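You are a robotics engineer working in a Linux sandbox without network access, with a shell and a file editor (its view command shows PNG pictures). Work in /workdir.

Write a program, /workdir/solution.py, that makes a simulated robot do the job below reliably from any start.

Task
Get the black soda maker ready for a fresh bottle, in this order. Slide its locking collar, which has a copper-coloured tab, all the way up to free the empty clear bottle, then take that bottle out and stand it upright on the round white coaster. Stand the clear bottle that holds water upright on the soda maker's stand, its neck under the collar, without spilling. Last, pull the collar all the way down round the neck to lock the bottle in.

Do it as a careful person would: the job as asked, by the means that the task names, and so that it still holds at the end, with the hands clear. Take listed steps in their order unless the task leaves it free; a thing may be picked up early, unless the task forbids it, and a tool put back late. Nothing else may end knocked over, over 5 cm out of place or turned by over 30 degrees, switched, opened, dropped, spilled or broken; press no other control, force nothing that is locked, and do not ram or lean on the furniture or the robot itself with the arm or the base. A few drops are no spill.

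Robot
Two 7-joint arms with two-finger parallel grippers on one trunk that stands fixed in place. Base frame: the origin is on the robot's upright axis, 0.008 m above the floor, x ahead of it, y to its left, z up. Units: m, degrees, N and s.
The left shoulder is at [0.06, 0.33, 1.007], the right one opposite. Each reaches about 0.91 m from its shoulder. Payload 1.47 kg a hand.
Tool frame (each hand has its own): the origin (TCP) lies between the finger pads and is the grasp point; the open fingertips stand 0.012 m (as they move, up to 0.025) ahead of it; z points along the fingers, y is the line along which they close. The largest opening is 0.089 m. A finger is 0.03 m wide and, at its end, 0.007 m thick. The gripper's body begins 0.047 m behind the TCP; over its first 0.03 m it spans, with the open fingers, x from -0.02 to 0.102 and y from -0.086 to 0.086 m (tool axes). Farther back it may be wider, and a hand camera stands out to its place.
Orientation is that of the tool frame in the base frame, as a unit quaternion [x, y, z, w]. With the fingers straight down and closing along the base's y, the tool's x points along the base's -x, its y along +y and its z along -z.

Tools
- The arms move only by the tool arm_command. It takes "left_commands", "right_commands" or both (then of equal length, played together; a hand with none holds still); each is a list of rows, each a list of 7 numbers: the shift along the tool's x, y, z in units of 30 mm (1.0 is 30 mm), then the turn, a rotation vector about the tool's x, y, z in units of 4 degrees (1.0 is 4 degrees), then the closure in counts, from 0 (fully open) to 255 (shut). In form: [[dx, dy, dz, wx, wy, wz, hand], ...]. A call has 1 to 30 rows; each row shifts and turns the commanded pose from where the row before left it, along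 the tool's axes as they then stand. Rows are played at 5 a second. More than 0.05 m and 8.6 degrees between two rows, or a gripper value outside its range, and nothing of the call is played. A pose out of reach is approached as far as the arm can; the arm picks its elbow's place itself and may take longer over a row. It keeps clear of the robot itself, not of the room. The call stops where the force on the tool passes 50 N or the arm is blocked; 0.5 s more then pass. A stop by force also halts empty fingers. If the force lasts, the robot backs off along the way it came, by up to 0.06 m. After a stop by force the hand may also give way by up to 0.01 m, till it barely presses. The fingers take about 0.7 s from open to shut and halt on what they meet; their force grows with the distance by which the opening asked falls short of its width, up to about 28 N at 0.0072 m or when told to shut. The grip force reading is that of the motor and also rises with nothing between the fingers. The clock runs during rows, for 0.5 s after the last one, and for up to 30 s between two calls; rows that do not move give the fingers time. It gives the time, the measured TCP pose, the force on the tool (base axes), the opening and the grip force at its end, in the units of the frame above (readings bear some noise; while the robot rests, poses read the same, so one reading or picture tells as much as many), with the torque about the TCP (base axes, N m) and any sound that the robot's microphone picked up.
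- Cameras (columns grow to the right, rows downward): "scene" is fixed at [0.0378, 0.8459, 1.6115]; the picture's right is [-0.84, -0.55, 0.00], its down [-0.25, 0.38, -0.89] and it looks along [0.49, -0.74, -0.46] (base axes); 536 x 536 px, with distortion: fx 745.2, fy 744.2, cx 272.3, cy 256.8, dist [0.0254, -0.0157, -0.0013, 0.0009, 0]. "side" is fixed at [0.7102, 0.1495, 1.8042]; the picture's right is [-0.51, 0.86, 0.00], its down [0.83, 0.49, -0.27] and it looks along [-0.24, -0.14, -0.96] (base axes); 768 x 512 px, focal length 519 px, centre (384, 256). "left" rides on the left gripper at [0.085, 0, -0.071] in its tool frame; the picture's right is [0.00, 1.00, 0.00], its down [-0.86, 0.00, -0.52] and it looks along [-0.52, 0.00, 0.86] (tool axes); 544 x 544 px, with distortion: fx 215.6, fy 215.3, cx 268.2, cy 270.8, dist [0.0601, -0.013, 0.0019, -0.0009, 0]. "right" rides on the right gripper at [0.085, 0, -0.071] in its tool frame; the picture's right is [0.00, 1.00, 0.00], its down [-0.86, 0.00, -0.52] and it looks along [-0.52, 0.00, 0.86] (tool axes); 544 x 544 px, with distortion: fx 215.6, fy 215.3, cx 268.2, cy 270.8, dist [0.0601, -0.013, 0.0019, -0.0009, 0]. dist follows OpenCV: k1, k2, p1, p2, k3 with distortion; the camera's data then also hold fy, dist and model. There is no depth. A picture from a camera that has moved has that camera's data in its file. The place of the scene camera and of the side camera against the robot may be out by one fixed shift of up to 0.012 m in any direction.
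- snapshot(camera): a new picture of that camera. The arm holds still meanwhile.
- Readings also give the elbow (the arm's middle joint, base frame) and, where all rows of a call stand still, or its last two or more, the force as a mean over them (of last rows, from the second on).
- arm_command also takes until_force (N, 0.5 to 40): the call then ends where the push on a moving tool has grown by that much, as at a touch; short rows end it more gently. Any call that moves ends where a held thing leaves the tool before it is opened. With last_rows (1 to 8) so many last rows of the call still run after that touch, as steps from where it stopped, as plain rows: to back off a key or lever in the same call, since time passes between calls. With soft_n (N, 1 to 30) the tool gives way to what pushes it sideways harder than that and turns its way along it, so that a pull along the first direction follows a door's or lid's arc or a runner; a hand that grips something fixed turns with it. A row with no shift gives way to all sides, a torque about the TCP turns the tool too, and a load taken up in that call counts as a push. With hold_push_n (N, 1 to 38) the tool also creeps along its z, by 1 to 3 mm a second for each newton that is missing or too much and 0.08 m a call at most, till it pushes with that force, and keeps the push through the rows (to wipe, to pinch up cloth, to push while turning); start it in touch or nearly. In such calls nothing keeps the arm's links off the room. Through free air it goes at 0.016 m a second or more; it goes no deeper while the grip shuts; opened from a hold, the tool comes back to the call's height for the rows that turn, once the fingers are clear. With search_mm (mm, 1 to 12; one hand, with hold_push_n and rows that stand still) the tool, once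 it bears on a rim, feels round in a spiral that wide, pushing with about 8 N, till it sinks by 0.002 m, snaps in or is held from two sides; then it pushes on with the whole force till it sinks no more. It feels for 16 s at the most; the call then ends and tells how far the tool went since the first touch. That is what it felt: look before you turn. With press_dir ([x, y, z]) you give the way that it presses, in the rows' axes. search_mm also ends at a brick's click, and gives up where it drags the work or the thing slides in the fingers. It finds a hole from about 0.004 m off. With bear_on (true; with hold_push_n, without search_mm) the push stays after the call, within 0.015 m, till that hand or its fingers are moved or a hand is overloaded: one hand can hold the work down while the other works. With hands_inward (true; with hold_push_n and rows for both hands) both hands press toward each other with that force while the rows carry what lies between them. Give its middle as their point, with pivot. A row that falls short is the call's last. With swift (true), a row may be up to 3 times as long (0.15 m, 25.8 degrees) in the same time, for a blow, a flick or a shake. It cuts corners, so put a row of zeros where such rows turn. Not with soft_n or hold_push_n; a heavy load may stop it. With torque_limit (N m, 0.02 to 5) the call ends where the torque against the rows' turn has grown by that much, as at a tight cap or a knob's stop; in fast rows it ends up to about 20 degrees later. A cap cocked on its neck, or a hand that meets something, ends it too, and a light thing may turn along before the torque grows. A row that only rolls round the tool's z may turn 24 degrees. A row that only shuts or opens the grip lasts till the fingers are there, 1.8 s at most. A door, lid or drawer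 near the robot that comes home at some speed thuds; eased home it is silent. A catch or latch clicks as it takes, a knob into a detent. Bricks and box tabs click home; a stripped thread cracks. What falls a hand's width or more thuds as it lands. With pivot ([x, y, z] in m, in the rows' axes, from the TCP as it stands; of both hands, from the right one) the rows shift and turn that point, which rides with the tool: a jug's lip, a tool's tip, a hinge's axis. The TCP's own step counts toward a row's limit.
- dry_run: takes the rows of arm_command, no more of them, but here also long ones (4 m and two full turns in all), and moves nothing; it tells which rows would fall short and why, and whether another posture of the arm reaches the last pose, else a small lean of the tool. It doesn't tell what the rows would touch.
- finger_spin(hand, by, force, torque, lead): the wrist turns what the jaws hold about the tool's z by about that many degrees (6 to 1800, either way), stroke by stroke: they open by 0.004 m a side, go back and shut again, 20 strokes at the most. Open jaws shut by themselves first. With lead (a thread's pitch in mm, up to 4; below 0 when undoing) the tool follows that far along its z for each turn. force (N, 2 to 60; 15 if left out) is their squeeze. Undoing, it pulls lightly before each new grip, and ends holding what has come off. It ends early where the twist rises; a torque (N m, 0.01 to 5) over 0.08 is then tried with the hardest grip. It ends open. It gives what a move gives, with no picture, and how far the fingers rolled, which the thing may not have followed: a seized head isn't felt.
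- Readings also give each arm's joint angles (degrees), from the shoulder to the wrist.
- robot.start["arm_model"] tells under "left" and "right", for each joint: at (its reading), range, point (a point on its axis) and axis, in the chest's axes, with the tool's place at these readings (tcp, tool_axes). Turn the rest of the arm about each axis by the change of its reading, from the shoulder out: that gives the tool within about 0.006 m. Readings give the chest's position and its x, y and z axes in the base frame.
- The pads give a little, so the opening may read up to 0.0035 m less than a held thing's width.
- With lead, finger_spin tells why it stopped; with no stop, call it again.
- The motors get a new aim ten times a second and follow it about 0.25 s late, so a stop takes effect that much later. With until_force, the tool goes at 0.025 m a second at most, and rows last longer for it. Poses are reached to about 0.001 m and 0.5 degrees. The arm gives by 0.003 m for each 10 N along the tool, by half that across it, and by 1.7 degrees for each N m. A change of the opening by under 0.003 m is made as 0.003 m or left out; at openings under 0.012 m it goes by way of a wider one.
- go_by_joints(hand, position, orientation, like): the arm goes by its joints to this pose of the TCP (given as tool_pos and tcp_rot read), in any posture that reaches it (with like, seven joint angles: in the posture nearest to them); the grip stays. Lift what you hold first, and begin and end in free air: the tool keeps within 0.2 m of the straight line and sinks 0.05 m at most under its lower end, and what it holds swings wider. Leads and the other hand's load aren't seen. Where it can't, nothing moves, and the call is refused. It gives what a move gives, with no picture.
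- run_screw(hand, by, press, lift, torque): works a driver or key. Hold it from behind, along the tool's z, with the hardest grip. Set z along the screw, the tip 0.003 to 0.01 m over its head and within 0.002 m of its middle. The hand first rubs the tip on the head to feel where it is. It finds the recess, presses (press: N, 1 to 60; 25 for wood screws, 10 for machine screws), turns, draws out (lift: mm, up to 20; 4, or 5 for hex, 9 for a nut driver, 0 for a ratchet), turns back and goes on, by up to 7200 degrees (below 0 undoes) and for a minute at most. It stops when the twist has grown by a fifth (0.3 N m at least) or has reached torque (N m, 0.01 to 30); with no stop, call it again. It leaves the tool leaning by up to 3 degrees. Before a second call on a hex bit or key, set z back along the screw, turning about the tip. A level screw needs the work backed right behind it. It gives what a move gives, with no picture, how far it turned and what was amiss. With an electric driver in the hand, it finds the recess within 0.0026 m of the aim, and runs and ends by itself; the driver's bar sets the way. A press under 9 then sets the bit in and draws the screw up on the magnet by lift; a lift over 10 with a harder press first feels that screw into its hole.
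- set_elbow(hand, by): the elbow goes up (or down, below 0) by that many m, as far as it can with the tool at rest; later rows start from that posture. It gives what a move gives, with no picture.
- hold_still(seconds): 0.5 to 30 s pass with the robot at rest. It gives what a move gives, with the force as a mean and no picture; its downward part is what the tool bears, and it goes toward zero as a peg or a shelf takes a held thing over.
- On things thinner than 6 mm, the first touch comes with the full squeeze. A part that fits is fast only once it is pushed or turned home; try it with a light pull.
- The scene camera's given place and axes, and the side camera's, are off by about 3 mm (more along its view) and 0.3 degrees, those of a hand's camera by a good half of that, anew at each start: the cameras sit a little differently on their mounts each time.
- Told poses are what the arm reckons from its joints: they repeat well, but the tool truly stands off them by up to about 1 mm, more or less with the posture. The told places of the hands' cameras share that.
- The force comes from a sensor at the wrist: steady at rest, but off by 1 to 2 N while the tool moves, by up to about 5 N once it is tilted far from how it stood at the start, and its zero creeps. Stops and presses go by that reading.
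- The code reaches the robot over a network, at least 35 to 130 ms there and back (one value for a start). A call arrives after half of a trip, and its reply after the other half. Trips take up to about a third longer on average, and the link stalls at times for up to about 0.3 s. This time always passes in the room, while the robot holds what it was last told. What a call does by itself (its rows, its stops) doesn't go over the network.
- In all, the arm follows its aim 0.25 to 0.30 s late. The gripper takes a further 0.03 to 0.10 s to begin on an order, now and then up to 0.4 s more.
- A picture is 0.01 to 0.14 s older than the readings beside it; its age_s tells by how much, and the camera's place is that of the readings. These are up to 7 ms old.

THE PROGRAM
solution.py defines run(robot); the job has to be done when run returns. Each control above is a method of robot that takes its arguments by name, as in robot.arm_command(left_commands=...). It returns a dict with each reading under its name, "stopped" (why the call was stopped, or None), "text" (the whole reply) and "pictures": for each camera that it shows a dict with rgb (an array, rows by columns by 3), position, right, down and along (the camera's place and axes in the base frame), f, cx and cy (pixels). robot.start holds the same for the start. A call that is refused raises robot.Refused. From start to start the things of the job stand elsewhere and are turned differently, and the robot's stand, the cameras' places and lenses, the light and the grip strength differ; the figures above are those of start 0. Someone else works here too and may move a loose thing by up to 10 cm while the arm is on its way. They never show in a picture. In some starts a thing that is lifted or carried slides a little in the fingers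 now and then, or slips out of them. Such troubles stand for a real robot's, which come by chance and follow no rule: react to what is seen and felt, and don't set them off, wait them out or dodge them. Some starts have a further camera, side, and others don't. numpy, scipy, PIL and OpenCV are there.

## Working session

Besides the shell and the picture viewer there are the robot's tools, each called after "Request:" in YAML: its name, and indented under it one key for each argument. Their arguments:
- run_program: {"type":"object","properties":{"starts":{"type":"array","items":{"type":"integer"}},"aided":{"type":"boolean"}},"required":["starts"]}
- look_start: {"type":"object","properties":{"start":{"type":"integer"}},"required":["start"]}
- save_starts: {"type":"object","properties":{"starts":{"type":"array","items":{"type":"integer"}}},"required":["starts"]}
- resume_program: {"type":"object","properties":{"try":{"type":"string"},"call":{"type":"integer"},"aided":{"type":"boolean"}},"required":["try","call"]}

Start 0 reads:
clock: 0.0
left_tool_pos: [0.3012, 0.1092, 1.2732]
left_tcp_rot: [0.0, 1.0, 0.0, -0.001]
left_force: [0.0, 0.0, 0.0]
left_moment: [0.0, 0.0, 0.0]
left_grip_width: 0.0888
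left_finger_force: 0.0
left_joint angles: [38.7, -15.1, 2.7, 79.7, 0.8, 115.3, -138.3]
left_elbow: [0.0391, 0.3441, 1.3039]
right_tool_pos: [0.3564, -0.1619, 1.1994]
right_tcp_rot: [0.0, 1.0, 0.0, 0.0]
right_force: [0.0, 0.0, 0.0]
right_moment: [0.0, 0.0, 0.0]
right_grip_width: 0.0888
right_finger_force: 0.0
right_joint angles: [69.5, -24.5, -27.1, 98.4, -11.2, 103.4, -138.1]
right_elbow: [0.0549, -0.412, 1.2931]
chest position: [0.0001, -0.0001, 1.0069]
chest axes: [[1.0, 0.0001, 0.0], [-0.0001, 1.0, 0.0], [0.0, 0.0, 1.0]]
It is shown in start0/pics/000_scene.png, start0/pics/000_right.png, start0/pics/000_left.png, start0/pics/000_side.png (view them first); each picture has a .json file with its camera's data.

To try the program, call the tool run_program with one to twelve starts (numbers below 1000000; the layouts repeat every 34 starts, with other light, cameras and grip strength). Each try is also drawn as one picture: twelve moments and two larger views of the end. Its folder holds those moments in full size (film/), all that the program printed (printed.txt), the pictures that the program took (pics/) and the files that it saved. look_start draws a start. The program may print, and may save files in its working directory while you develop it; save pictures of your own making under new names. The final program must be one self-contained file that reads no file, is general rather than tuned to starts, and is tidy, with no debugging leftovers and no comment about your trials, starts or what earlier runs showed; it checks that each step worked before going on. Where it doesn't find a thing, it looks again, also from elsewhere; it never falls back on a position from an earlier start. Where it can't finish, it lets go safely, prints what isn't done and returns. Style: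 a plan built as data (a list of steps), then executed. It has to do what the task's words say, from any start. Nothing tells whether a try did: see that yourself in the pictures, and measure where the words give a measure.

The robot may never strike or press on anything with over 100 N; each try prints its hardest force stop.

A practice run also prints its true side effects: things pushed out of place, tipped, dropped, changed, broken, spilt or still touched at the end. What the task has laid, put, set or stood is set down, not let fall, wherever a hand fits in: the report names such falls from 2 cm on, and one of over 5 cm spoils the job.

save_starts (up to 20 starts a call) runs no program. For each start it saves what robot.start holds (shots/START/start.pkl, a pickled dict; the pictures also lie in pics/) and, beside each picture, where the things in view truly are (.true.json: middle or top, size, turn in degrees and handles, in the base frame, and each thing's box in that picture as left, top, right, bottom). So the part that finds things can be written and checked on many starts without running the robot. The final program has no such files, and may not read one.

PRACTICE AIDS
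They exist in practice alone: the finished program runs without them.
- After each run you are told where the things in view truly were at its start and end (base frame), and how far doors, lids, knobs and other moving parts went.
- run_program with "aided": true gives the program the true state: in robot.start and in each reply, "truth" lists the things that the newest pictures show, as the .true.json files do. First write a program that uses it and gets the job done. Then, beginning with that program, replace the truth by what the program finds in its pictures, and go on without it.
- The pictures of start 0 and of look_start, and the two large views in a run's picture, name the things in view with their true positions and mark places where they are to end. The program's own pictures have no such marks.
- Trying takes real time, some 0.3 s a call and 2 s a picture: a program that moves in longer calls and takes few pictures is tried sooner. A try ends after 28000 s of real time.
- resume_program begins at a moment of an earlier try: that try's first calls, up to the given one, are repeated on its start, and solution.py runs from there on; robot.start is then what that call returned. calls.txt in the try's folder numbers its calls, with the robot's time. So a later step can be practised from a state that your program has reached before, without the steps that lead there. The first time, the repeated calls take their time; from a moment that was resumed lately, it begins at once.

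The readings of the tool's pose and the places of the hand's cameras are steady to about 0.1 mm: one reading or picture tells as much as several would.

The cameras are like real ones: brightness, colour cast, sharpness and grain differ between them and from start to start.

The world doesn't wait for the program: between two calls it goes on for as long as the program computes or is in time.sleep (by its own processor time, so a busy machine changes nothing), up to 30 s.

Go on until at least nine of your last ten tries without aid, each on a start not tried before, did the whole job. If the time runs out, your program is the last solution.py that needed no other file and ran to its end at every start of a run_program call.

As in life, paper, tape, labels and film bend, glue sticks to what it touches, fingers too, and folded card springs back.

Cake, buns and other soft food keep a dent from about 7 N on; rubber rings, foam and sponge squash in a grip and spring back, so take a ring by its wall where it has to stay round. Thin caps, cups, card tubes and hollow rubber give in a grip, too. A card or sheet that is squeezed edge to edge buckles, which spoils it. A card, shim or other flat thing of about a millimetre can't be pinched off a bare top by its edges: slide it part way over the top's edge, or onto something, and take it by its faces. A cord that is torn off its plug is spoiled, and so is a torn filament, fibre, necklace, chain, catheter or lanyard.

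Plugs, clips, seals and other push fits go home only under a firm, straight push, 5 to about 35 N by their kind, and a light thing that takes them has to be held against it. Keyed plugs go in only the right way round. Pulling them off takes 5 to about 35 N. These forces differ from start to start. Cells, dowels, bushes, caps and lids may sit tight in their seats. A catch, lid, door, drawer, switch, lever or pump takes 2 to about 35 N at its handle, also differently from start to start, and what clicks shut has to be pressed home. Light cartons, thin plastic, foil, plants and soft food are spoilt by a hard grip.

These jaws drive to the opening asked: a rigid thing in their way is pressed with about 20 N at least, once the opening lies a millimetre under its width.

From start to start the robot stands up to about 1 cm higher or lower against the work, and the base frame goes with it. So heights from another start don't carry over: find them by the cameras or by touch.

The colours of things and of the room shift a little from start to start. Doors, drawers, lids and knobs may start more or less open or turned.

```bash
cd /workdir && ls -laR . | head -50 && cat start0/pics/*.json; nproc; python3 -c "import cv2, scipy, numpy; print(cv2.__version__, scipy.__version__, numpy.__version__)"
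```

```text
.:
total 16
drwxr-xr-x  4 agent agent 4096 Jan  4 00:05 .
drwxr-xr-x 22 root  root  4096 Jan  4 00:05 ..
drwxr-xr-x  2 agent agent 4096 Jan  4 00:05 pics
drwxr-xr-x  3 agent agent 4096 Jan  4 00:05 start0

./pics:
total 8
drwxr-xr-x 2 agent agent 4096 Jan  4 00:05 .
drwxr-xr-x 4 agent agent 4096 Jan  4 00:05 ..

./start0:
total 12
drwxr-xr-x 3 agent agent 4096 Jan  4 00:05 .
drwxr-xr-x 4 agent agent 4096 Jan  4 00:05 ..
drwxr-xr-x 2 agent agent 4096 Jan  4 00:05 pics

./start0/pics:
total 1744
drwxr-xr-x 2 agent agent   4096 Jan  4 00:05 .
drwxr-xr-x 3 agent agent   4096 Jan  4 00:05 ..
-rw-r--r-- 1 agent agent    270 Jan  1  1970 000_left.json
-rw-r--r-- 1 agent agent 437488 Jan  1  1970 000_left.png
-rw-r--r-- 1 agent agent    273 Jan  1  1970 000_right.json
-rw-r--r-- 1 agent agent 340998 Jan  1  1970 000_right.png
-rw-r--r-- 1 agent agent    276 Jan  1  1970 000_scene.json
-rw-r--r-- 1 agent agent 397209 Jan  1  1970 000_scene.png
-rw-r--r-- 1 agent agent    197 Jan  1  1970 000_side.json
-rw-r--r-- 1 agent agent 577690 Jan  1  1970 000_side.png
{"position": [0.2159, 0.1089, 1.3443], "right": [-0.0, 1.0, -0.0001], "down": [0.857, 0.0001, 0.5154], "along": [0.5154, -0.0001, -0.857], "f": 215.6, "cx": 268.2, "cy": 270.8, "fy": 215.3, "dist": [0.0601, -0.013, 0.0019, -0.0009, 0], "model": "radial", "age_s": 0.039}{"position": [0.2709, -0.161, 1.2702], "right": [-0.0005, 1.0, 0.001], "down": [0.8564, -0.0001, 0.5164], "along": [0.5164, 0.0012, -0.8564], "f": 215.6, "cx": 268.2, "cy": 270.8, "fy": 215.3, "dist": [0.0601, -0.013, 0.0019, -0.0009, 0], "model": "radial", "age_s": 0.053}{"position": [0.0378, 0.8459, 1.6115], "right": [-0.8368, -0.5475, 0.0], "down": [-0.2493, 0.381, -0.8903], "along": [0.4874, -0.745, -0.4553], "f": 745.2, "cx": 272.3, "cy": 256.8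, "fy": 744.2, "dist": [0.0254, -0.0157, -0.0013, 0.0009, 0], "model": "radial", "age_s": 0.069}{"position": [0.7102, 0.1495, 1.8042], "right": [-0.507, 0.8619, 0.0], "down": [0.8291, 0.4877, -0.2735], "along": [-0.2357, -0.1387, -0.9619], "f": 518.8, "cx": 384.0, "cy": 256.0, "age_s": 0.111}2
4.12.0 1.16.1 2.3.5
```

View /workdir/start0/pics/000_scene.png

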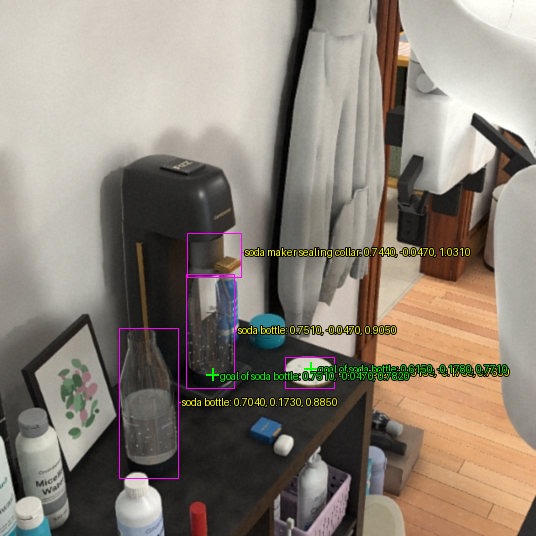

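View /workdir/start0/pics/000_right.png

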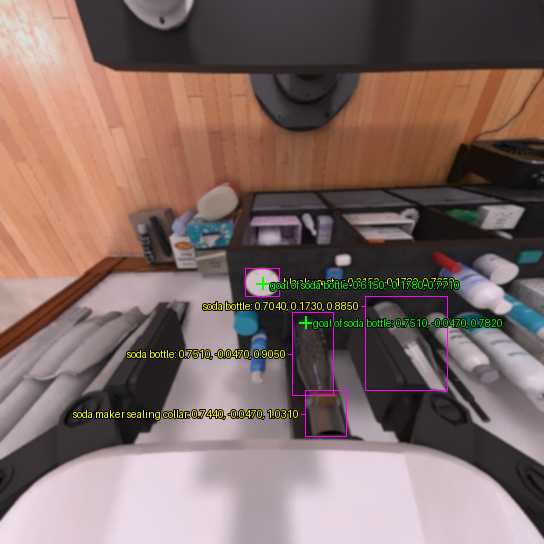

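View /workdir/start0/pics/000_left.png

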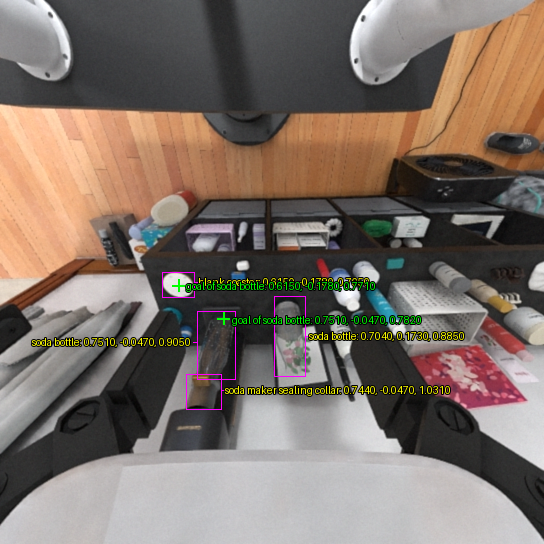

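View /workdir/start0/pics/000_side.png

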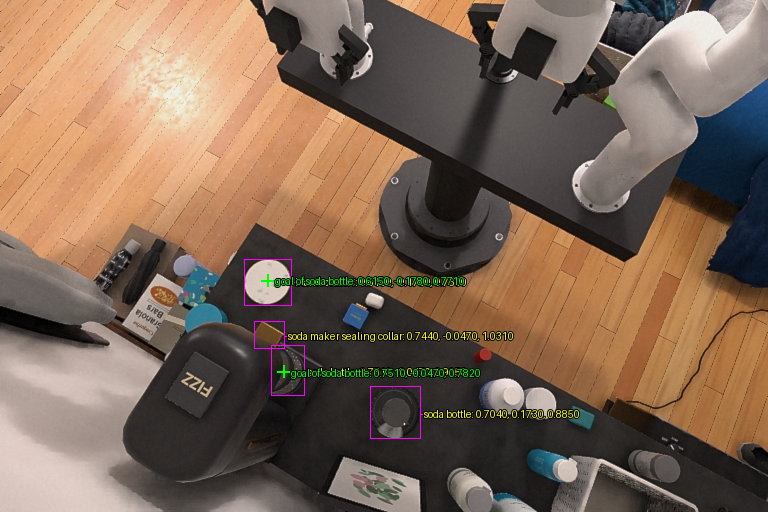

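Request:
save_starts:
  starts: [0,1,2,3,4,5,6,7,8,9,10,11,12,13,14,15,16,17,18,19]

```text
shots/0: start.pkl, pics/000_scene.true.json, pics/000_right.true.json, pics/000_left.true.json, pics/000_side.true.json
shots/1: start.pkl, pics/000_scene.true.json, pics/000_right.true.json, pics/000_left.true.json, pics/000_side.true.json
shots/2: start.pkl, pics/000_scene.true.json, pics/000_right.true.json, pics/000_left.true.json, pics/000_side.true.json
shots/3: start.pkl, pics/000_scene.true.json, pics/000_right.true.json, pics/000_left.true.json, pics/000_side.true.json
shots/4: start.pkl, pics/000_scene.true.json, pics/000_right.true.json, pics/000_left.true.json, pics/000_side.true.json
shots/5: start.pkl, pics/000_scene.true.json, pics/000_right.true.json, pics/000_left.true.json, pics/000_side.true.json
shots/6: start.pkl, pics/000_scene.true.json, pics/000_right.true.json, pics/000_left.true.json, pics/000_side.true.json
shots/7: start.pkl, pics/000_scene.true.json, pics/000_right.true.json, pics/000_left.true.json, pics/000_side.true.json
shots/8: start.pkl, pics/000_scene.true.json, pics/000_right.true.json, pics/000_left.true.json, pics/000_side.true.json
shots/9: start.pkl, pics/000_scene.true.json, pics/000_right.true.json, pics/000_left.true.json, pics/000_side.true.json
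shots/10: start.pkl, pics/000_scene.true.json, pics/000_right.true.json, pics/000_left.true.json, pics/000_side.true.json
shots/11: start.pkl, pics/000_scene.true.json, pics/000_right.true.json, pics/000_left.true.json, pics/000_side.true.json
shots/12: start.pkl, pics/000_scene.true.json, pics/000_right.true.json, pics/000_left.true.json, pics/000_side.true.json
shots/13: start.pkl, pics/000_scene.true.json, pics/000_right.true.json, pics/000_left.true.json, pics/000_side.true.json
shots/14: start.pkl, pics/000_scene.true.json, pics/000_right.true.json, pics/000_left.true.json, pics/000_side.true.json
shots/15: start.pkl, pics/000_scene.true.json, pics/000_right.true.json, pics/000_left.true.json, pics/000_side.true.json
shots/16: start.pkl, pics/000_scene.true.json, pics/000_right.true.json, pics/000_left.true.json, pics/000_side.true.json
shots/17: start.pkl, pics/000_scene.true.json, pics/000_right.true.json, pics/000_left.true.json, pics/000_side.true.json
shots/18: start.pkl, pics/000_scene.true.json, pics/000_right.true.json, pics/000_left.true.json, pics/000_side.true.json
shots/19: start.pkl, pics/000_scene.true.json, pics/000_right.true.json, pics/000_left.true.json, pics/000_side.true.json
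```

```bash
cd /workdir && ls -R shots | head -40; for f in shots/0/pics/*.true.json; do echo $f; cat $f; echo; done
```

```text
shots:
0
1
10
11
12
13
14
15
16
17
18
19
2
3
4
5
6
7
8
9

shots/0:
pics
start.pkl

shots/0/pics:
000_left.json
000_left.png
000_left.true.json
000_right.json
000_right.png
000_right.true.json
000_scene.json
000_scene.png
000_scene.true.json
000_side.json
000_side.png
000_side.true.json

shots/0/pics/000_left.true.json
{"time_s": 0.0, "things": [{"name": "soda maker sealing collar", "centre": [0.744, -0.047, 1.031], "handles": [[0.701, -0.048, 1.028]], "moves": "slides", "axis": [0.0, 0.0, -1.0], "now": 0.0358, "shut_open": [0.0, 0.036], "box": [186, 374, 221, 409]}, {"name": "soda bottle", "centre": [0.751, -0.047, 0.905], "size": [0.082, 0.081, 0.245], "yaw": 1.0, "tilt": 0, "foot_top_z": [0.782, 1.027], "box": [197, 311, 235, 379]}, {"name": "blank coaster", "centre": [0.615, -0.178, 0.765], "size": [0.096, 0.096, 0.006], "yaw": 27.0, "tilt": 0, "foot_top_z": [0.762, 0.768], "box": [162, 272, 194, 297]}, {"name": "soda bottle", "centre": [0.704, 0.173, 0.885], "size": [0.082, 0.081, 0.245], "yaw": 127.0, "tilt": 0, "foot_top_z": [0.762, 1.007], "box": [274, 296, 305, 376]}, {"name": "soda maker stand", "top": [0.751, -0.047, 0.782], "size": [0.04, 0.04], "yaw": -89.0}]}
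shots/0/pics/000_right.true.json
{"time_s": 0.0, "things": [{"name": "soda maker sealing collar", "centre": [0.744, -0.047, 1.031], "handles": [[0.701, -0.048, 1.028]], "moves": "slides", "axis": [0.0, 0.0, -1.0], "now": 0.0358, "shut_open": [0.0, 0.036], "box": [305, 390, 346, 436]}, {"name": "soda bottle", "centre": [0.751, -0.047, 0.905], "size": [0.082, 0.081, 0.245], "yaw": 1.0, "tilt": 0, "foot_top_z": [0.782, 1.027], "box": [292, 312, 333, 395]}, {"name": "blank coaster", "centre": [0.615, -0.178, 0.765], "size": [0.096, 0.096, 0.006], "yaw": 27.0, "tilt": 0, "foot_top_z": [0.762, 0.768], "box": [245, 268, 279, 296]}, {"name": "soda bottle", "centre": [0.704, 0.173, 0.885], "size": [0.082, 0.081, 0.245], "yaw": 127.0, "tilt": 0, "foot_top_z": [0.762, 1.007], "box": [365, 296, 447, 390]}, {"name": "soda maker stand", "top": [0.751, -0.047, 0.782], "size": [0.04, 0.04], "yaw": -89.0}]}
shots/0/pics/000_scene.true.json
{"time_s": 0.0, "things": [{"name": "soda maker sealing collar", "centre": [0.744, -0.047, 1.031], "handles": [[0.701, -0.048, 1.028]], "moves": "slides", "axis": [0.0, 0.0, -1.0], "now": 0.0358, "shut_open": [0.0, 0.036], "box": [187, 233, 241, 277]}, {"name": "soda bottle", "centre": [0.751, -0.047, 0.905], "size": [0.082, 0.081, 0.245], "yaw": 1.0, "tilt": 0, "foot_top_z": [0.782, 1.027], "box": [186, 274, 234, 388]}, {"name": "blank coaster", "centre": [0.615, -0.178, 0.765], "size": [0.096, 0.096, 0.006], "yaw": 27.0, "tilt": 0, "foot_top_z": [0.762, 0.768], "box": [285, 357, 334, 388]}, {"name": "soda bottle", "centre": [0.704, 0.173, 0.885], "size": [0.082, 0.081, 0.245], "yaw": 127.0, "tilt": 0, "foot_top_z": [0.762, 1.007], "box": [119, 328, 178, 478]}, {"name": "soda maker stand", "top": [0.751, -0.047, 0.782], "size": [0.04, 0.04], "yaw": -89.0}]}
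shots/0/pics/000_side.true.json
{"time_s": 0.0, "things": [{"name": "soda maker sealing collar", "centre": [0.744, -0.047, 1.031], "handles": [[0.701, -0.048, 1.028]], "moves": "slides", "axis": [0.0, 0.0, -1.0], "now": 0.0358, "shut_open": [0.0, 0.036], "box": [254, 321, 284, 348]}, {"name": "soda bottle", "centre": [0.751, -0.047, 0.905], "size": [0.082, 0.081, 0.245], "yaw": 1.0, "tilt": 0, "foot_top_z": [0.782, 1.027], "box": [271, 345, 304, 395]}, {"name": "blank coaster", "centre": [0.615, -0.178, 0.765], "size": [0.096, 0.096, 0.006], "yaw": 27.0, "tilt": 0, "foot_top_z": [0.762, 0.768], "box": [244, 259, 291, 305]}, {"name": "soda bottle", "centre": [0.704, 0.173, 0.885], "size": [0.082, 0.081, 0.245], "yaw": 127.0, "tilt": 0, "foot_top_z": [0.762, 1.007], "box": [370, 386, 420, 438]}, {"name": "soda maker stand", "top": [0.751, -0.047, 0.782], "size": [0.04, 0.04], "yaw": -89.0}]}
```

```bash
cd /workdir && cat > summ.py <<'E'
import json,glob,pickle,sys,os
import numpy as np
def truth(s):
    T={}
    for f in sorted(glob.glob(f'shots/{s}/pics/*.true.json')):
        for t in json.load(open(f))['things']:
            key=t['name']+str(t.get('centre',t.get('top')))
            T[key]=t
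    return list(T.values())
if __name__=='__main__':
  for s in sorted(map(int,os.listdir('shots'))):
    st=pickle.load(open(f'shots/{s}/start.pkl','rb'))
    print('==',s,list(st['pictures']), 'scene',st['pictures']['scene']['position'], st['pictures']['scene']['rgb'].shape, st['pictures']['scene']['f'],'L',st['left_tool_pos'],'R',st['right_tool_pos'], st['pictures']['left']['f'])
    for t in truth(s):
        print('   ',{k:v for k,v in t.items() if k not in('box','moves','axis','tilt')})
E
python3 summ.py; python3 -c "
import pickle
st=pickle.load(open('shots/0/start.pkl','rb'))
for k,v in st.items():
    if k!='pictures': print(k,':',v)
print({k:v for k,v in st['pictures']['left'].items() if k!='rgb'})
"
```

```text
== 0 ['scene', 'right', 'left', 'side'] scene [0.0378 0.8459 1.6115] (536, 536, 3) 745.2 L [0.3012, 0.1092, 1.2732] R [0.3564, -0.1619, 1.1994] 215.6
    {'name': 'soda maker sealing collar', 'centre': [0.744, -0.047, 1.031], 'handles': [[0.701, -0.048, 1.028]], 'now': 0.0358, 'shut_open': [0.0, 0.036]}
    {'name': 'soda bottle', 'centre': [0.751, -0.047, 0.905], 'size': [0.082, 0.081, 0.245], 'yaw': 1.0, 'foot_top_z': [0.782, 1.027]}
    {'name': 'blank coaster', 'centre': [0.615, -0.178, 0.765], 'size': [0.096, 0.096, 0.006], 'yaw': 27.0, 'foot_top_z': [0.762, 0.768]}
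    {'name': 'soda bottle', 'centre': [0.704, 0.173, 0.885], 'size': [0.082, 0.081, 0.245], 'yaw': 127.0, 'foot_top_z': [0.762, 1.007]}
    {'name': 'soda maker stand', 'top': [0.751, -0.047, 0.782], 'size': [0.04, 0.04], 'yaw': -89.0}
== 1 ['scene', 'right', 'left', 'side'] scene [0.4353 0.6155 1.5547] (536, 536, 3) 632.7 L [0.2898, 0.1362, 1.2755] R [0.2812, -0.1549, 1.2936] 215.6
    {'name': 'soda maker sealing collar', 'centre': [0.711, -0.044, 1.048], 'handles': [[0.667, -0.046, 1.045]], 'now': 0.0358, 'shut_open': [0.0, 0.036]}
    {'name': 'soda bottle', 'centre': [0.717, -0.044, 0.922], 'size': [0.082, 0.081, 0.245], 'yaw': 3.0, 'foot_top_z': [0.799, 1.044]}
    {'name': 'blank coaster', 'centre': [0.549, -0.226, 0.782], 'size': [0.096, 0.096, 0.006], 'yaw': -165.0, 'foot_top_z': [0.779, 0.785]}
    {'name': 'soda bottle', 'centre': [0.567, 0.18, 0.902], 'size': [0.082, 0.081, 0.245], 'yaw': 54.0, 'foot_top_z': [0.779, 1.024]}
    {'name': 'soda maker stand', 'top': [0.717, -0.044, 0.799], 'size': [0.04, 0.04], 'yaw': -87.0}
== 2 ['scene', 'right', 'left', 'side'] scene [0.6513 0.5732 1.5807] (536, 536, 3) 638.5 L [0.376, 0.1083, 1.2039] R [0.2754, -0.1633, 1.2936] 215.6
    {'name': 'soda maker sealing collar', 'centre': [0.746, -0.073, 1.037], 'handles': [[0.703, -0.078, 1.034]], 'now': 0.0358, 'shut_open': [0.0, 0.036]}
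    {'name': 'soda bottle', 'centre': [0.753, -0.073, 0.911], 'size': [0.082, 0.081, 0.245], 'yaw': 6.0, 'foot_top_z': [0.788, 1.033]}
    {'name': 'blank coaster', 'centre': [0.602, -0.272, 0.771], 'size': [0.096, 0.096, 0.006], 'yaw': 179.0, 'foot_top_z': [0.768, 0.774]}
    {'name': 'soda bottle', 'centre': [0.591, 0.188, 0.891], 'size': [0.082, 0.081, 0.245], 'yaw': 74.0, 'foot_top_z': [0.768, 1.013]}
    {'name': 'soda maker stand', 'top': [0.753, -0.073, 0.788], 'size': [0.04, 0.04], 'yaw': -84.0}
    {'name': 'vitamin bottle cap', 'centre': [0.555, 0.289, 0.906], 'size': [0.03, 0.03, 0.018], 'yaw': -76.0, 'foot_top_z': [0.897, 0.915]}
    {'name': 'lipstick cap', 'centre': [0.509, 0.224, 0.82], 'size': [0.022, 0.022, 0.046], 'yaw': -83.0, 'foot_top_z': [0.797, 0.843]}
    {'name': 'lipstick', 'centre': [0.509, 0.224, 0.801], 'size': [0.021, 0.021, 0.066], 'yaw': -83.0, 'foot_top_z': [0.768, 0.834]}
== 3 ['scene', 'right', 'left', 'side'] scene [0.2226 0.5737 1.6323] (536, 536, 3) 623.7 L [0.2659, 0.1786, 1.2944] R [0.3745, -0.1153, 1.2238] 215.6
    {'name': 'soda maker sealing collar', 'centre': [0.728, 0.098, 1.041], 'handles': [[0.685, 0.093, 1.038]], 'now': 0.0358, 'shut_open': [0.0, 0.036]}
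    {'name': 'soda bottle', 'centre': [0.734, 0.099, 0.914], 'size': [0.082, 0.081, 0.245], 'yaw': 6.0, 'foot_top_z': [0.792, 1.037]}
    {'name': 'blank coaster', 'centre': [0.578, -0.105, 0.775], 'size': [0.096, 0.096, 0.006], 'yaw': -176.0, 'foot_top_z': [0.772, 0.778]}
    {'name': 'soda bottle', 'centre': [0.608, 0.319, 0.894], 'size': [0.082, 0.081, 0.245], 'yaw': 91.0, 'foot_top_z': [0.772, 1.017]}
    {'name': 'soda maker stand', 'top': [0.734, 0.099, 0.792], 'size': [0.04, 0.04], 'yaw': -84.0}
== 4 ['scene', 'right', 'left', 'side'] scene [0.5244 0.5983 1.5938] (536, 536, 3) 638.6 L [0.2999, 0.1116, 1.2748] R [0.3649, -0.1408, 1.2317] 215.6
    {'name': 'soda maker sealing collar', 'centre': [0.715, -0.052, 1.038], 'handles': [[0.671, -0.052, 1.035]], 'now': 0.0358, 'shut_open': [0.0, 0.036]}
    {'name': 'soda bottle', 'centre': [0.721, -0.052, 0.911], 'size': [0.082, 0.081, 0.245], 'yaw': 0.0, 'foot_top_z': [0.789, 1.034]}
    {'name': 'blank coaster', 'centre': [0.547, -0.18, 0.772], 'size': [0.096, 0.096, 0.006], 'yaw': -114.0, 'foot_top_z': [0.769, 0.775]}
    {'name': 'soda bottle', 'centre': [0.617, 0.202, 0.891], 'size': [0.082, 0.081, 0.245], 'yaw': -77.0, 'foot_top_z': [0.769, 1.014]}
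    {'name': 'soda maker stand', 'top': [0.721, -0.052, 0.789], 'size': [0.04, 0.04], 'yaw': -90.0}
    {'name': 'soda maker gas button', 'centre': [0.763, -0.053, 1.194], 'handles': [[0.763, -0.053, 1.198]], 'now': -0.0, 'shut_open': [0.0, 0.005]}
== 5 ['scene', 'right', 'left', 'side'] scene [0.1736 0.5263 1.5947] (536, 536, 3) 707.6 L [0.2825, 0.1518, 1.2773] R [0.3087, -0.0864, 1.2501] 215.6
    {'name': 'soda maker sealing collar', 'centre': [0.752, -0.009, 1.036], 'handles': [[0.709, -0.009, 1.033]], 'now': 0.0358, 'shut_open': [0.0, 0.036]}
    {'name': 'soda bottle', 'centre': [0.759, -0.009, 0.909], 'size': [0.082, 0.081, 0.245], 'yaw': 0.0, 'foot_top_z': [0.787, 1.032]}
    {'name': 'blank coaster', 'centre': [0.598, -0.175, 0.77], 'size': [0.096, 0.096, 0.006], 'yaw': -84.0, 'foot_top_z': [0.767, 0.773]}
    {'name': 'soda bottle', 'centre': [0.669, 0.265, 0.889], 'size': [0.082, 0.081, 0.245], 'yaw': -98.0, 'foot_top_z': [0.767, 1.012]}
    {'name': 'soda maker stand', 'top': [0.759, -0.009, 0.787], 'size': [0.04, 0.04], 'yaw': -90.0}
== 6 ['scene', 'right', 'left', 'side'] scene [ 0.2907 -0.7067  1.5058] (536, 536, 3) 524.4 L [0.3794, 0.0972, 1.2289] R [0.2882, -0.139, 1.2834] 215.6
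    {'name': 'soda maker sealing collar', 'centre': [0.718, -0.108, 1.046], 'handles': [[0.675, -0.105, 1.043]], 'now': 0.0358, 'shut_open': [0.0, 0.036]}
    {'name': 'soda bottle', 'centre': [0.724, -0.108, 0.92], 'size': [0.082, 0.081, 0.245], 'yaw': -4.0, 'foot_top_z': [0.797, 1.042]}
    {'name': 'blank coaster', 'centre': [0.54, -0.278, 0.78], 'size': [0.096, 0.096, 0.006], 'yaw': 174.0, 'foot_top_z': [0.777, 0.783]}
    {'name': 'soda bottle', 'centre': [0.662, 0.062, 0.9], 'size': [0.082, 0.081, 0.245], 'yaw': 131.0, 'foot_top_z': [0.777, 1.022]}
    {'name': 'soda maker stand', 'top': [0.724, -0.108, 0.797], 'size': [0.04, 0.04], 'yaw': -94.0}
    {'name': 'vitamin bottle cap', 'centre': [0.589, 0.281, 0.915], 'size': [0.03, 0.03, 0.018], 'yaw': -86.0, 'foot_top_z': [0.906, 0.924]}
    {'name': 'soda maker gas button', 'centre': [0.766, -0.111, 1.203], 'handles': [[0.766, -0.111, 1.206]], 'now': -0.0, 'shut_open': [0.0, 0.005]}
    {'name': 'lipstick cap', 'centre': [0.533, 0.225, 0.829], 'size': [0.022, 0.022, 0.046], 'yaw': -93.0, 'foot_top_z': [0.806, 0.852]}
== 7 ['scene', 'right', 'left', 'side'] scene [1.1829 0.6753 1.7413] (536, 536, 3) 745.2 L [0.3051, 0.0979, 1.2691] R [0.2923, -0.1315, 1.271] 215.6
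    {'name': 'soda maker sealing collar', 'centre': [0.71, -0.108, 1.046], 'handles': [[0.68, -0.077, 1.043]], 'now': 0.0358, 'shut_open': [0.0, 0.036]}
    {'name': 'soda bottle', 'centre': [0.715, -0.112, 0.919], 'size': [0.082, 0.081, 0.245], 'yaw': -46.0, 'foot_top_z': [0.796, 1.041]}
    {'name': 'blank coaster', 'centre': [0.535, -0.045, 0.779], 'size': [0.096, 0.096, 0.006], 'yaw': 49.0, 'foot_top_z': [0.776, 0.782]}
    {'name': 'soda bottle', 'centre': [0.77, 0.099, 0.899], 'size': [0.082, 0.081, 0.245], 'yaw': -19.0, 'foot_top_z': [0.776, 1.021]}
    {'name': 'soda maker stand', 'top': [0.715, -0.112, 0.796], 'size': [0.04, 0.04], 'yaw': -136.0}
== 8 ['scene', 'right', 'left', 'side'] scene [ 0.6041 -0.7027  1.4974] (536, 536, 3) 613.5 L [0.3591, 0.1562, 1.2419] R [0.338, -0.1992, 1.2678] 215.6
    {'name': 'soda maker sealing collar', 'centre': [0.782, -0.077, 1.031], 'handles': [[0.738, -0.072, 1.028]], 'now': 0.0358, 'shut_open': [0.0, 0.036]}
    {'name': 'soda bottle', 'centre': [0.788, -0.078, 0.905], 'size': [0.082, 0.081, 0.245], 'yaw': -7.0, 'foot_top_z': [0.782, 1.027]}
    {'name': 'blank coaster', 'centre': [0.619, -0.148, 0.765], 'size': [0.096, 0.096, 0.006], 'yaw': -42.0, 'foot_top_z': [0.762, 0.768]}
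    {'name': 'soda bottle', 'centre': [0.782, 0.102, 0.885], 'size': [0.082, 0.081, 0.245], 'yaw': 155.0, 'foot_top_z': [0.762, 1.007]}
    {'name': 'soda maker stand', 'top': [0.788, -0.078, 0.782], 'size': [0.04, 0.04], 'yaw': -97.0}
== 9 ['scene', 'right', 'left', 'side'] scene [ 0.0918 -0.5329  1.4731] (536, 536, 3) 524.8 L [0.3691, 0.1313, 1.183] R [0.2948, -0.1256, 1.2662] 215.6
    {'name': 'soda maker sealing collar', 'centre': [0.724, -0.027, 1.04], 'handles': [[0.681, -0.025, 1.037]], 'now': 0.0358, 'shut_open': [0.0, 0.036]}
    {'name': 'soda bottle', 'centre': [0.731, -0.027, 0.914], 'size': [0.082, 0.081, 0.245], 'yaw': -2.0, 'foot_top_z': [0.791, 1.036]}
    {'name': 'blank coaster', 'centre': [0.554, -0.19, 0.774], 'size': [0.096, 0.096, 0.006], 'yaw': -58.0, 'foot_top_z': [0.771, 0.777]}
    {'name': 'soda bottle', 'centre': [0.558, 0.19, 0.894], 'size': [0.082, 0.081, 0.245], 'yaw': -166.0, 'foot_top_z': [0.771, 1.016]}
    {'name': 'soda maker stand', 'top': [0.731, -0.027, 0.791], 'size': [0.04, 0.04], 'yaw': -92.0}
    {'name': 'vitamin bottle cap', 'centre': [0.586, 0.359, 0.909], 'size': [0.03, 0.03, 0.018], 'yaw': -85.0, 'foot_top_z': [0.9, 0.918]}
    {'name': 'lipstick cap', 'centre': [0.531, 0.301, 0.823], 'size': [0.022, 0.022, 0.046], 'yaw': -91.0, 'foot_top_z': [0.8, 0.846]}
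    {'name': 'soda maker gas button', 'centre': [0.773, -0.028, 1.197], 'handles': [[0.773, -0.028, 1.2]], 'now': -0.0, 'shut_open': [0.0, 0.005]}
    {'name': 'earbud case', 'centre': [0.524, 0.066, 0.782], 'size': [0.035, 0.025, 0.022], 'yaw': -85.0, 'foot_top_z': [0.771, 0.793]}
== 10 ['scene', 'right', 'left', 'side'] scene [0.3194 0.6584 1.485 ] (536, 536, 3) 628.7 L [0.2899, 0.1364, 1.2772] R [0.3618, -0.1494, 1.2297] 215.6
    {'name': 'soda maker sealing collar', 'centre': [0.753, -0.092, 1.035], 'handles': [[0.71, -0.09, 1.032]], 'now': 0.0358, 'shut_open': [0.0, 0.036]}
    {'name': 'soda bottle', 'centre': [0.76, -0.092, 0.908], 'size': [0.082, 0.081, 0.245], 'yaw': -2.0, 'foot_top_z': [0.786, 1.031]}
    {'name': 'blank coaster', 'centre': [0.616, -0.135, 0.769], 'size': [0.096, 0.096, 0.006], 'yaw': 106.0, 'foot_top_z': [0.766, 0.772]}
    {'name': 'soda bottle', 'centre': [0.733, 0.19, 0.888], 'size': [0.082, 0.081, 0.245], 'yaw': 56.0, 'foot_top_z': [0.766, 1.011]}
    {'name': 'soda maker stand', 'top': [0.76, -0.092, 0.786], 'size': [0.04, 0.04], 'yaw': -92.0}
    {'name': 'soda maker gas button', 'centre': [0.802, -0.093, 1.191], 'handles': [[0.802, -0.093, 1.195]], 'now': -0.0, 'shut_open': [0.0, 0.005]}
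== 11 ['scene', 'right', 'left', 'side'] scene [-0.0527 -0.6877  1.8425] (536, 536, 3) 745.2 L [0.3778, 0.1018, 1.2188] R [0.2752, -0.1636, 1.3127] 215.6
    {'name': 'soda maker sealing collar', 'centre': [0.758, -0.085, 1.042], 'handles': [[0.714, -0.08, 1.039]], 'now': 0.0358, 'shut_open': [0.0, 0.036]}
    {'name': 'soda bottle', 'centre': [0.764, -0.086, 0.915], 'size': [0.082, 0.081, 0.245], 'yaw': -7.0, 'foot_top_z': [0.793, 1.038]}
    {'name': 'blank coaster', 'centre': [0.597, -0.218, 0.776], 'size': [0.096, 0.096, 0.006], 'yaw': -36.0, 'foot_top_z': [0.773, 0.779]}
    {'name': 'soda bottle', 'centre': [0.715, 0.13, 0.895], 'size': [0.082, 0.081, 0.245], 'yaw': -176.0, 'foot_top_z': [0.773, 1.018]}
    {'name': 'soda maker stand', 'top': [0.764, -0.086, 0.793], 'size': [0.04, 0.04], 'yaw': -97.0}
== 12 ['scene', 'right', 'left', 'side'] scene [ 0.1467 -0.5556  1.4349] (536, 536, 3) 520.8 L [0.3462, 0.1828, 1.2198] R [0.2948, -0.1251, 1.2802] 215.6
    {'name': 'soda maker sealing collar', 'centre': [0.721, -0.01, 1.044], 'handles': [[0.677, -0.012, 1.041]], 'now': 0.0358, 'shut_open': [0.0, 0.036]}
    {'name': 'soda bottle', 'centre': [0.727, -0.01, 0.917], 'size': [0.082, 0.081, 0.245], 'yaw': 2.0, 'foot_top_z': [0.795, 1.04]}
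    {'name': 'blank coaster', 'centre': [0.549, -0.131, 0.778], 'size': [0.096, 0.096, 0.006], 'yaw': 146.0, 'foot_top_z': [0.775, 0.781]}
    {'name': 'soda bottle', 'centre': [0.624, 0.225, 0.897], 'size': [0.082, 0.081, 0.245], 'yaw': -32.0, 'foot_top_z': [0.775, 1.02]}
    {'name': 'soda maker stand', 'top': [0.727, -0.01, 0.795], 'size': [0.04, 0.04], 'yaw': -88.0}
    {'name': 'vitamin bottle cap', 'centre': [0.551, 0.363, 0.912], 'size': [0.03, 0.03, 0.018], 'yaw': -80.0, 'foot_top_z': [0.903, 0.921]}
    {'name': 'lipstick cap', 'centre': [0.502, 0.301, 0.826], 'size': [0.022, 0.022, 0.046], 'yaw': -87.0, 'foot_top_z': [0.803, 0.849]}
== 13 ['scene', 'right', 'left', 'side'] scene [ 0.1459 -0.5988  1.9388] (536, 536, 3) 745.2 L [0.3003, 0.1135, 1.3009] R [0.2992, -0.1147, 1.2924] 215.6
    {'name': 'soda maker sealing collar', 'centre': [0.713, -0.022, 1.042], 'handles': [[0.669, -0.022, 1.039]], 'now': 0.0358, 'shut_open': [0.0, 0.036]}
    {'name': 'soda bottle', 'centre': [0.719, -0.022, 0.916], 'size': [0.082, 0.081, 0.245], 'yaw': 0.0, 'foot_top_z': [0.793, 1.038]}
    {'name': 'blank coaster', 'centre': [0.592, -0.119, 0.776], 'size': [0.096, 0.096, 0.006], 'yaw': 159.0, 'foot_top_z': [0.773, 0.779]}
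    {'name': 'soda bottle', 'centre': [0.556, 0.157, 0.896], 'size': [0.082, 0.081, 0.245], 'yaw': 135.0, 'foot_top_z': [0.773, 1.018]}
    {'name': 'soda maker stand', 'top': [0.719, -0.022, 0.793], 'size': [0.04, 0.04], 'yaw': -90.0}
== 14 ['scene', 'right', 'left', 'side'] scene [0.3202 0.449  1.6666] (536, 536, 3) 627.7 L [0.2965, 0.1215, 1.2823] R [0.3425, -0.1891, 1.2624] 215.6
    {'name': 'soda maker sealing collar', 'centre': [0.712, -0.093, 1.048], 'handles': [[0.668, -0.09, 1.045]], 'now': 0.0358, 'shut_open': [0.0, 0.036]}
    {'name': 'soda bottle', 'centre': [0.718, -0.094, 0.921], 'size': [0.082, 0.081, 0.245], 'yaw': -5.0, 'foot_top_z': [0.799, 1.044]}
    {'name': 'blank coaster', 'centre': [0.522, -0.164, 0.782], 'size': [0.096, 0.096, 0.006], 'yaw': -128.0, 'foot_top_z': [0.779, 0.785]}
    {'name': 'soda bottle', 'centre': [0.545, 0.149, 0.901], 'size': [0.082, 0.081, 0.245], 'yaw': 125.0, 'foot_top_z': [0.779, 1.024]}
    {'name': 'soda maker stand', 'top': [0.718, -0.094, 0.799], 'size': [0.04, 0.04], 'yaw': -95.0}
    {'name': 'soda maker gas button', 'centre': [0.76, -0.097, 1.204], 'handles': [[0.76, -0.097, 1.208]], 'now': -0.0, 'shut_open': [0.0, 0.005]}
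== 15 ['scene', 'right', 'left', 'side'] scene [ 0.2777 -0.6215  1.4741] (536, 536, 3) 595.2 L [0.3563, 0.1635, 1.2554] R [0.295, -0.125, 1.2722] 215.6
    {'name': 'soda maker sealing collar', 'centre': [0.75, -0.037, 1.032], 'handles': [[0.706, -0.037, 1.03]], 'now': 0.0358, 'shut_open': [0.0, 0.036]}
    {'name': 'soda bottle', 'centre': [0.756, -0.037, 0.906], 'size': [0.082, 0.081, 0.245], 'yaw': 0.0, 'foot_top_z': [0.783, 1.028]}
    {'name': 'blank coaster', 'centre': [0.626, -0.121, 0.766], 'size': [0.096, 0.096, 0.006], 'yaw': 92.0, 'foot_top_z': [0.763, 0.769]}
    {'name': 'soda bottle', 'centre': [0.639, 0.115, 0.886], 'size': [0.082, 0.081, 0.245], 'yaw': -86.0, 'foot_top_z': [0.763, 1.008]}
    {'name': 'soda maker stand', 'top': [0.756, -0.037, 0.783], 'size': [0.04, 0.04], 'yaw': -90.0}
== 16 ['scene', 'right', 'left', 'side'] scene [0.7577 0.6199 1.4605] (536, 536, 3) 617.6 L [0.3505, 0.1746, 1.2712] R [0.3462, -0.1828, 1.2656] 215.6
    {'name': 'soda maker sealing collar', 'centre': [0.719, -0.054, 1.048], 'handles': [[0.676, -0.052, 1.045]], 'now': 0.0358, 'shut_open': [0.0, 0.036]}
    {'name': 'soda bottle', 'centre': [0.726, -0.055, 0.922], 'size': [0.082, 0.081, 0.245], 'yaw': -4.0, 'foot_top_z': [0.799, 1.044]}
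    {'name': 'blank coaster', 'centre': [0.56, -0.105, 0.782], 'size': [0.096, 0.096, 0.006], 'yaw': -179.0, 'foot_top_z': [0.779, 0.785]}
    {'name': 'soda bottle', 'centre': [0.702, 0.097, 0.902], 'size': [0.082, 0.081, 0.245], 'yaw': -45.0, 'foot_top_z': [0.779, 1.024]}
    {'name': 'soda maker stand', 'top': [0.726, -0.055, 0.799], 'size': [0.04, 0.04], 'yaw': -94.0}
    {'name': 'soda maker gas button', 'centre': [0.768, -0.057, 1.205], 'handles': [[0.768, -0.057, 1.208]], 'now': -0.0, 'shut_open': [0.0, 0.005]}
== 17 ['scene', 'right', 'left', 'side'] scene [ 0.4832 -0.6785  1.592 ] (536, 536, 3) 580.7 L [0.3129, 0.0704, 1.2839] R [0.268, -0.1752, 1.2942] 215.6
    {'name': 'soda maker sealing collar', 'centre': [0.746, -0.111, 1.048], 'handles': [[0.703, -0.107, 1.046]], 'now': 0.0358, 'shut_open': [0.0, 0.036]}
    {'name': 'soda bottle', 'centre': [0.753, -0.112, 0.922], 'size': [0.082, 0.081, 0.245], 'yaw': -5.0, 'foot_top_z': [0.799, 1.044]}
    {'name': 'blank coaster', 'centre': [0.605, -0.171, 0.782], 'size': [0.096, 0.096, 0.006], 'yaw': -43.0, 'foot_top_z': [0.779, 0.785]}
    {'name': 'soda bottle', 'centre': [0.722, 0.036, 0.902], 'size': [0.082, 0.081, 0.245], 'yaw': -94.0, 'foot_top_z': [0.779, 1.024]}
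    {'name': 'soda maker stand', 'top': [0.753, -0.112, 0.799], 'size': [0.04, 0.04], 'yaw': -95.0}
== 18 ['scene', 'right', 'left', 'side'] scene [0.771 0.591 1.444] (536, 536, 3) 591.6 L [0.3009, 0.1104, 1.2718] R [0.3402, -0.1935, 1.2363] 215.6
    {'name': 'soda maker sealing collar', 'centre': [0.721, -0.096, 1.047], 'handles': [[0.677, -0.093, 1.044]], 'now': 0.0358, 'shut_open': [0.0, 0.036]}
    {'name': 'soda bottle', 'centre': [0.727, -0.096, 0.921], 'size': [0.082, 0.081, 0.245], 'yaw': -4.0, 'foot_top_z': [0.798, 1.043]}
    {'name': 'blank coaster', 'centre': [0.55, -0.218, 0.781], 'size': [0.096, 0.096, 0.006], 'yaw': 137.0, 'foot_top_z': [0.778, 0.784]}
    {'name': 'soda bottle', 'centre': [0.551, 0.106, 0.901], 'size': [0.082, 0.081, 0.245], 'yaw': 149.0, 'foot_top_z': [0.778, 1.023]}
    {'name': 'soda maker stand', 'top': [0.727, -0.096, 0.798], 'size': [0.04, 0.04], 'yaw': -94.0}
    {'name': 'soda maker gas button', 'centre': [0.769, -0.099, 1.204], 'handles': [[0.769, -0.099, 1.207]], 'now': -0.0, 'shut_open': [0.0, 0.005]}
== 19 ['scene', 'right', 'left', 'side'] scene [ 0.2047 -0.6658  1.5718] (536, 536, 3) 588.3 L [0.3065, 0.0946, 1.2978] R [0.3294, -0.211, 1.2331] 215.6
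    {'name': 'soda maker sealing collar', 'centre': [0.719, -0.085, 1.031], 'handles': [[0.676, -0.081, 1.029]], 'now': 0.0358, 'shut_open': [0.0, 0.036]}
    {'name': 'soda bottle', 'centre': [0.725, -0.086, 0.905], 'size': [0.082, 0.081, 0.245], 'yaw': -5.0, 'foot_top_z': [0.782, 1.027]}
    {'name': 'blank coaster', 'centre': [0.557, -0.234, 0.765], 'size': [0.096, 0.096, 0.006], 'yaw': -26.0, 'foot_top_z': [0.762, 0.768]}
    {'name': 'soda bottle', 'centre': [0.585, -0.081, 0.885], 'size': [0.082, 0.081, 0.245], 'yaw': -96.0, 'foot_top_z': [0.762, 1.007]}
    {'name': 'soda maker stand', 'top': [0.725, -0.086, 0.782], 'size': [0.04, 0.04], 'yaw': -95.0}
stopped : None
text : clock: 0.0
left_tool_pos: [0.3012, 0.1092, 1.2732]
left_tcp_rot: [0.0, 1.0, 0.0, -0.001]
left_force: [0.0, 0.0, 0.0]
left_moment: [0.0, 0.0, 0.0]
left_grip_width: 0.0888
left_finger_force: 0.0
left_joint angles: [38.7, -15.1, 2.7, 79.7, 0.8, 115.3, -138.3]
left_elbow: [0.0391, 0.3441, 1.3039]
right_tool_pos: [0.3564, -0.1619, 1.1994]
right_tcp_rot: [0.0, 1.0, 0.0, 0.0]
right_force: [0.0, 0.0, 0.0]
right_moment: [0.0, 0.0, 0.0]
right_grip_width: 0.0888
right_finger_force: 0.0
right_joint angles: [69.5, -24.5, -27.1, 98.4, -11.2, 103.4, -138.1]
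right_elbow: [0.0549, -0.412, 1.2931]
chest position: [0.0001, -0.0001, 1.0069]
chest axes: [[1.0, 0.0001, 0.0], [-0.0001, 1.0, 0.0], [0.0, 0.0, 1.0]]
clock : 0.0
left_tool_pos : [0.3012, 0.1092, 1.2732]
left_tcp_rot : [0.0, 1.0, 0.0, -0.001]
left_force : [0.0, 0.0, 0.0]
left_moment : [0.0, 0.0, 0.0]
left_grip_width : 0.0888
left_finger_force : 0.0
left_joint angles : [38.7, -15.1, 2.7, 79.7, 0.8, 115.3, -138.3]
left_elbow : [0.0391, 0.3441, 1.3039]
right_tool_pos : [0.3564, -0.1619, 1.1994]
right_tcp_rot : [0.0, 1.0, 0.0, 0.0]
right_force : [0.0, 0.0, 0.0]
right_moment : [0.0, 0.0, 0.0]
right_grip_width : 0.0888
right_finger_force : 0.0
right_joint angles : [69.5, -24.5, -27.1, 98.4, -11.2, 103.4, -138.1]
right_elbow : [0.0549, -0.412, 1.2931]
chest position : [0.0001, -0.0001, 1.0069]
chest axes : [[1.0, 0.0001, 0.0], [-0.0001, 1.0, 0.0], [0.0, 0.0, 1.0]]
arm_model : {'left': {'at': [38.73, -15.08, 2.65, 79.74, 0.84, 115.33, -138.35], 'range': [[-175.0, 175.0], [-116.0, 118.0], [-175.0, 175.0], [-3.0, 181.0], [-175.0, 175.0], [-95.0, 178.0], [-175.0, 175.0]], 'point': [[0.06, 0.33, 0.0], [0.06, 0.33, 0.0], [0.0005, 0.3777, 0.2829], [0.0385, 0.3441, 0.2966], [0.2445, 0.1597, 0.5131], [0.2445, 0.1597, 0.5131], [0.3012, 0.1092, 0.4161]], 'axis': [[0.0, 0.0, -1.0], [0.6256, 0.7802, 0.0], [0.2029, -0.1627, -0.9656], [0.6598, 0.7514, 0.012], [-0.6758, 0.6003, -0.4276], [0.6645, 0.7473, -0.0012], [0.0009, 0.0007, 1.0]], 'slides': [False, False, False, False, False, False, False], 'tcp': [0.3011, 0.109, 0.2663], 'tool_axes': [[-1.0, -0.0001, 0.0009], [-0.0001, 1.0, -0.0007], [-0.0009, -0.0007, -1.0]]}, 'right': {'at': [69.51, -24.48, -27.12, 98.42, -11.19, 103.37, -138.14], 'range': [[-175.0, 175.0], [-116.0, 118.0], [-175.0, 175.0], [-3.0, 181.0], [-175.0, 175.0], [-95.0, 178.0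], [-175.0, 175.0]], 'point': [[0.06, -0.33, 0.0], [0.06, -0.33, 0.0], [0.0175, -0.4437, 0.2667], [0.0548, -0.4123, 0.286], [0.2998, -0.2127, 0.4393], [0.2998, -0.2127, 0.4393], [0.3564, -0.162, 0.3423]], 'axis': [[0.0, 0.0, 1.0], [-0.9368, 0.35, 0.0], [-0.145, -0.3882, 0.9101], [-0.6885, 0.7002, 0.1889], [0.7242, 0.6496, 0.2315], [-0.6677, 0.7444, 0.0001], [0.0002, 0.0003, -1.0]], 'slides': [False, False, False, False, False, False, False], 'tcp': [0.3564, -0.1619, 0.1925], 'tool_axes': [[-1.0, -0.0005, -0.0002], [-0.0005, 1.0, 0.0003], [0.0002, 0.0003, -1.0]]}}
{'position': array([0.2159, 0.1089, 1.3443]), 'right': array([-0.e+00,  1.e+00, -1.e-04]), 'down': array([8.570e-01, 1.000e-04, 5.154e-01]), 'along': array([ 5.154e-01, -1.000e-04, -8.570e-01]), 'f': 215.6, 'cx': 268.2, 'cy': 270.8, 'fy': 215.3, 'dist': array([ 0.0601, -0.013 ,  0.0019, -0.0009,  0.    ]), 'model': 'radial', 'age_s': 0.039}
```

```bash
cd /workdir && mkdir -p v && python3 -c "
from PIL import Image
for n,rng in enumerate([range(0,9),range(9,18)]):
    M=Image.new('RGB',(536*3,536*3))
    for i,s in enumerate(rng):
        M.paste(Image.open(f'shots/{s}/pics/000_scene.png').resize((536,536)),(i%3*536,i//3*536))
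    M.save(f'v/sc{n}.png')
"
```

```text
(no output)
```

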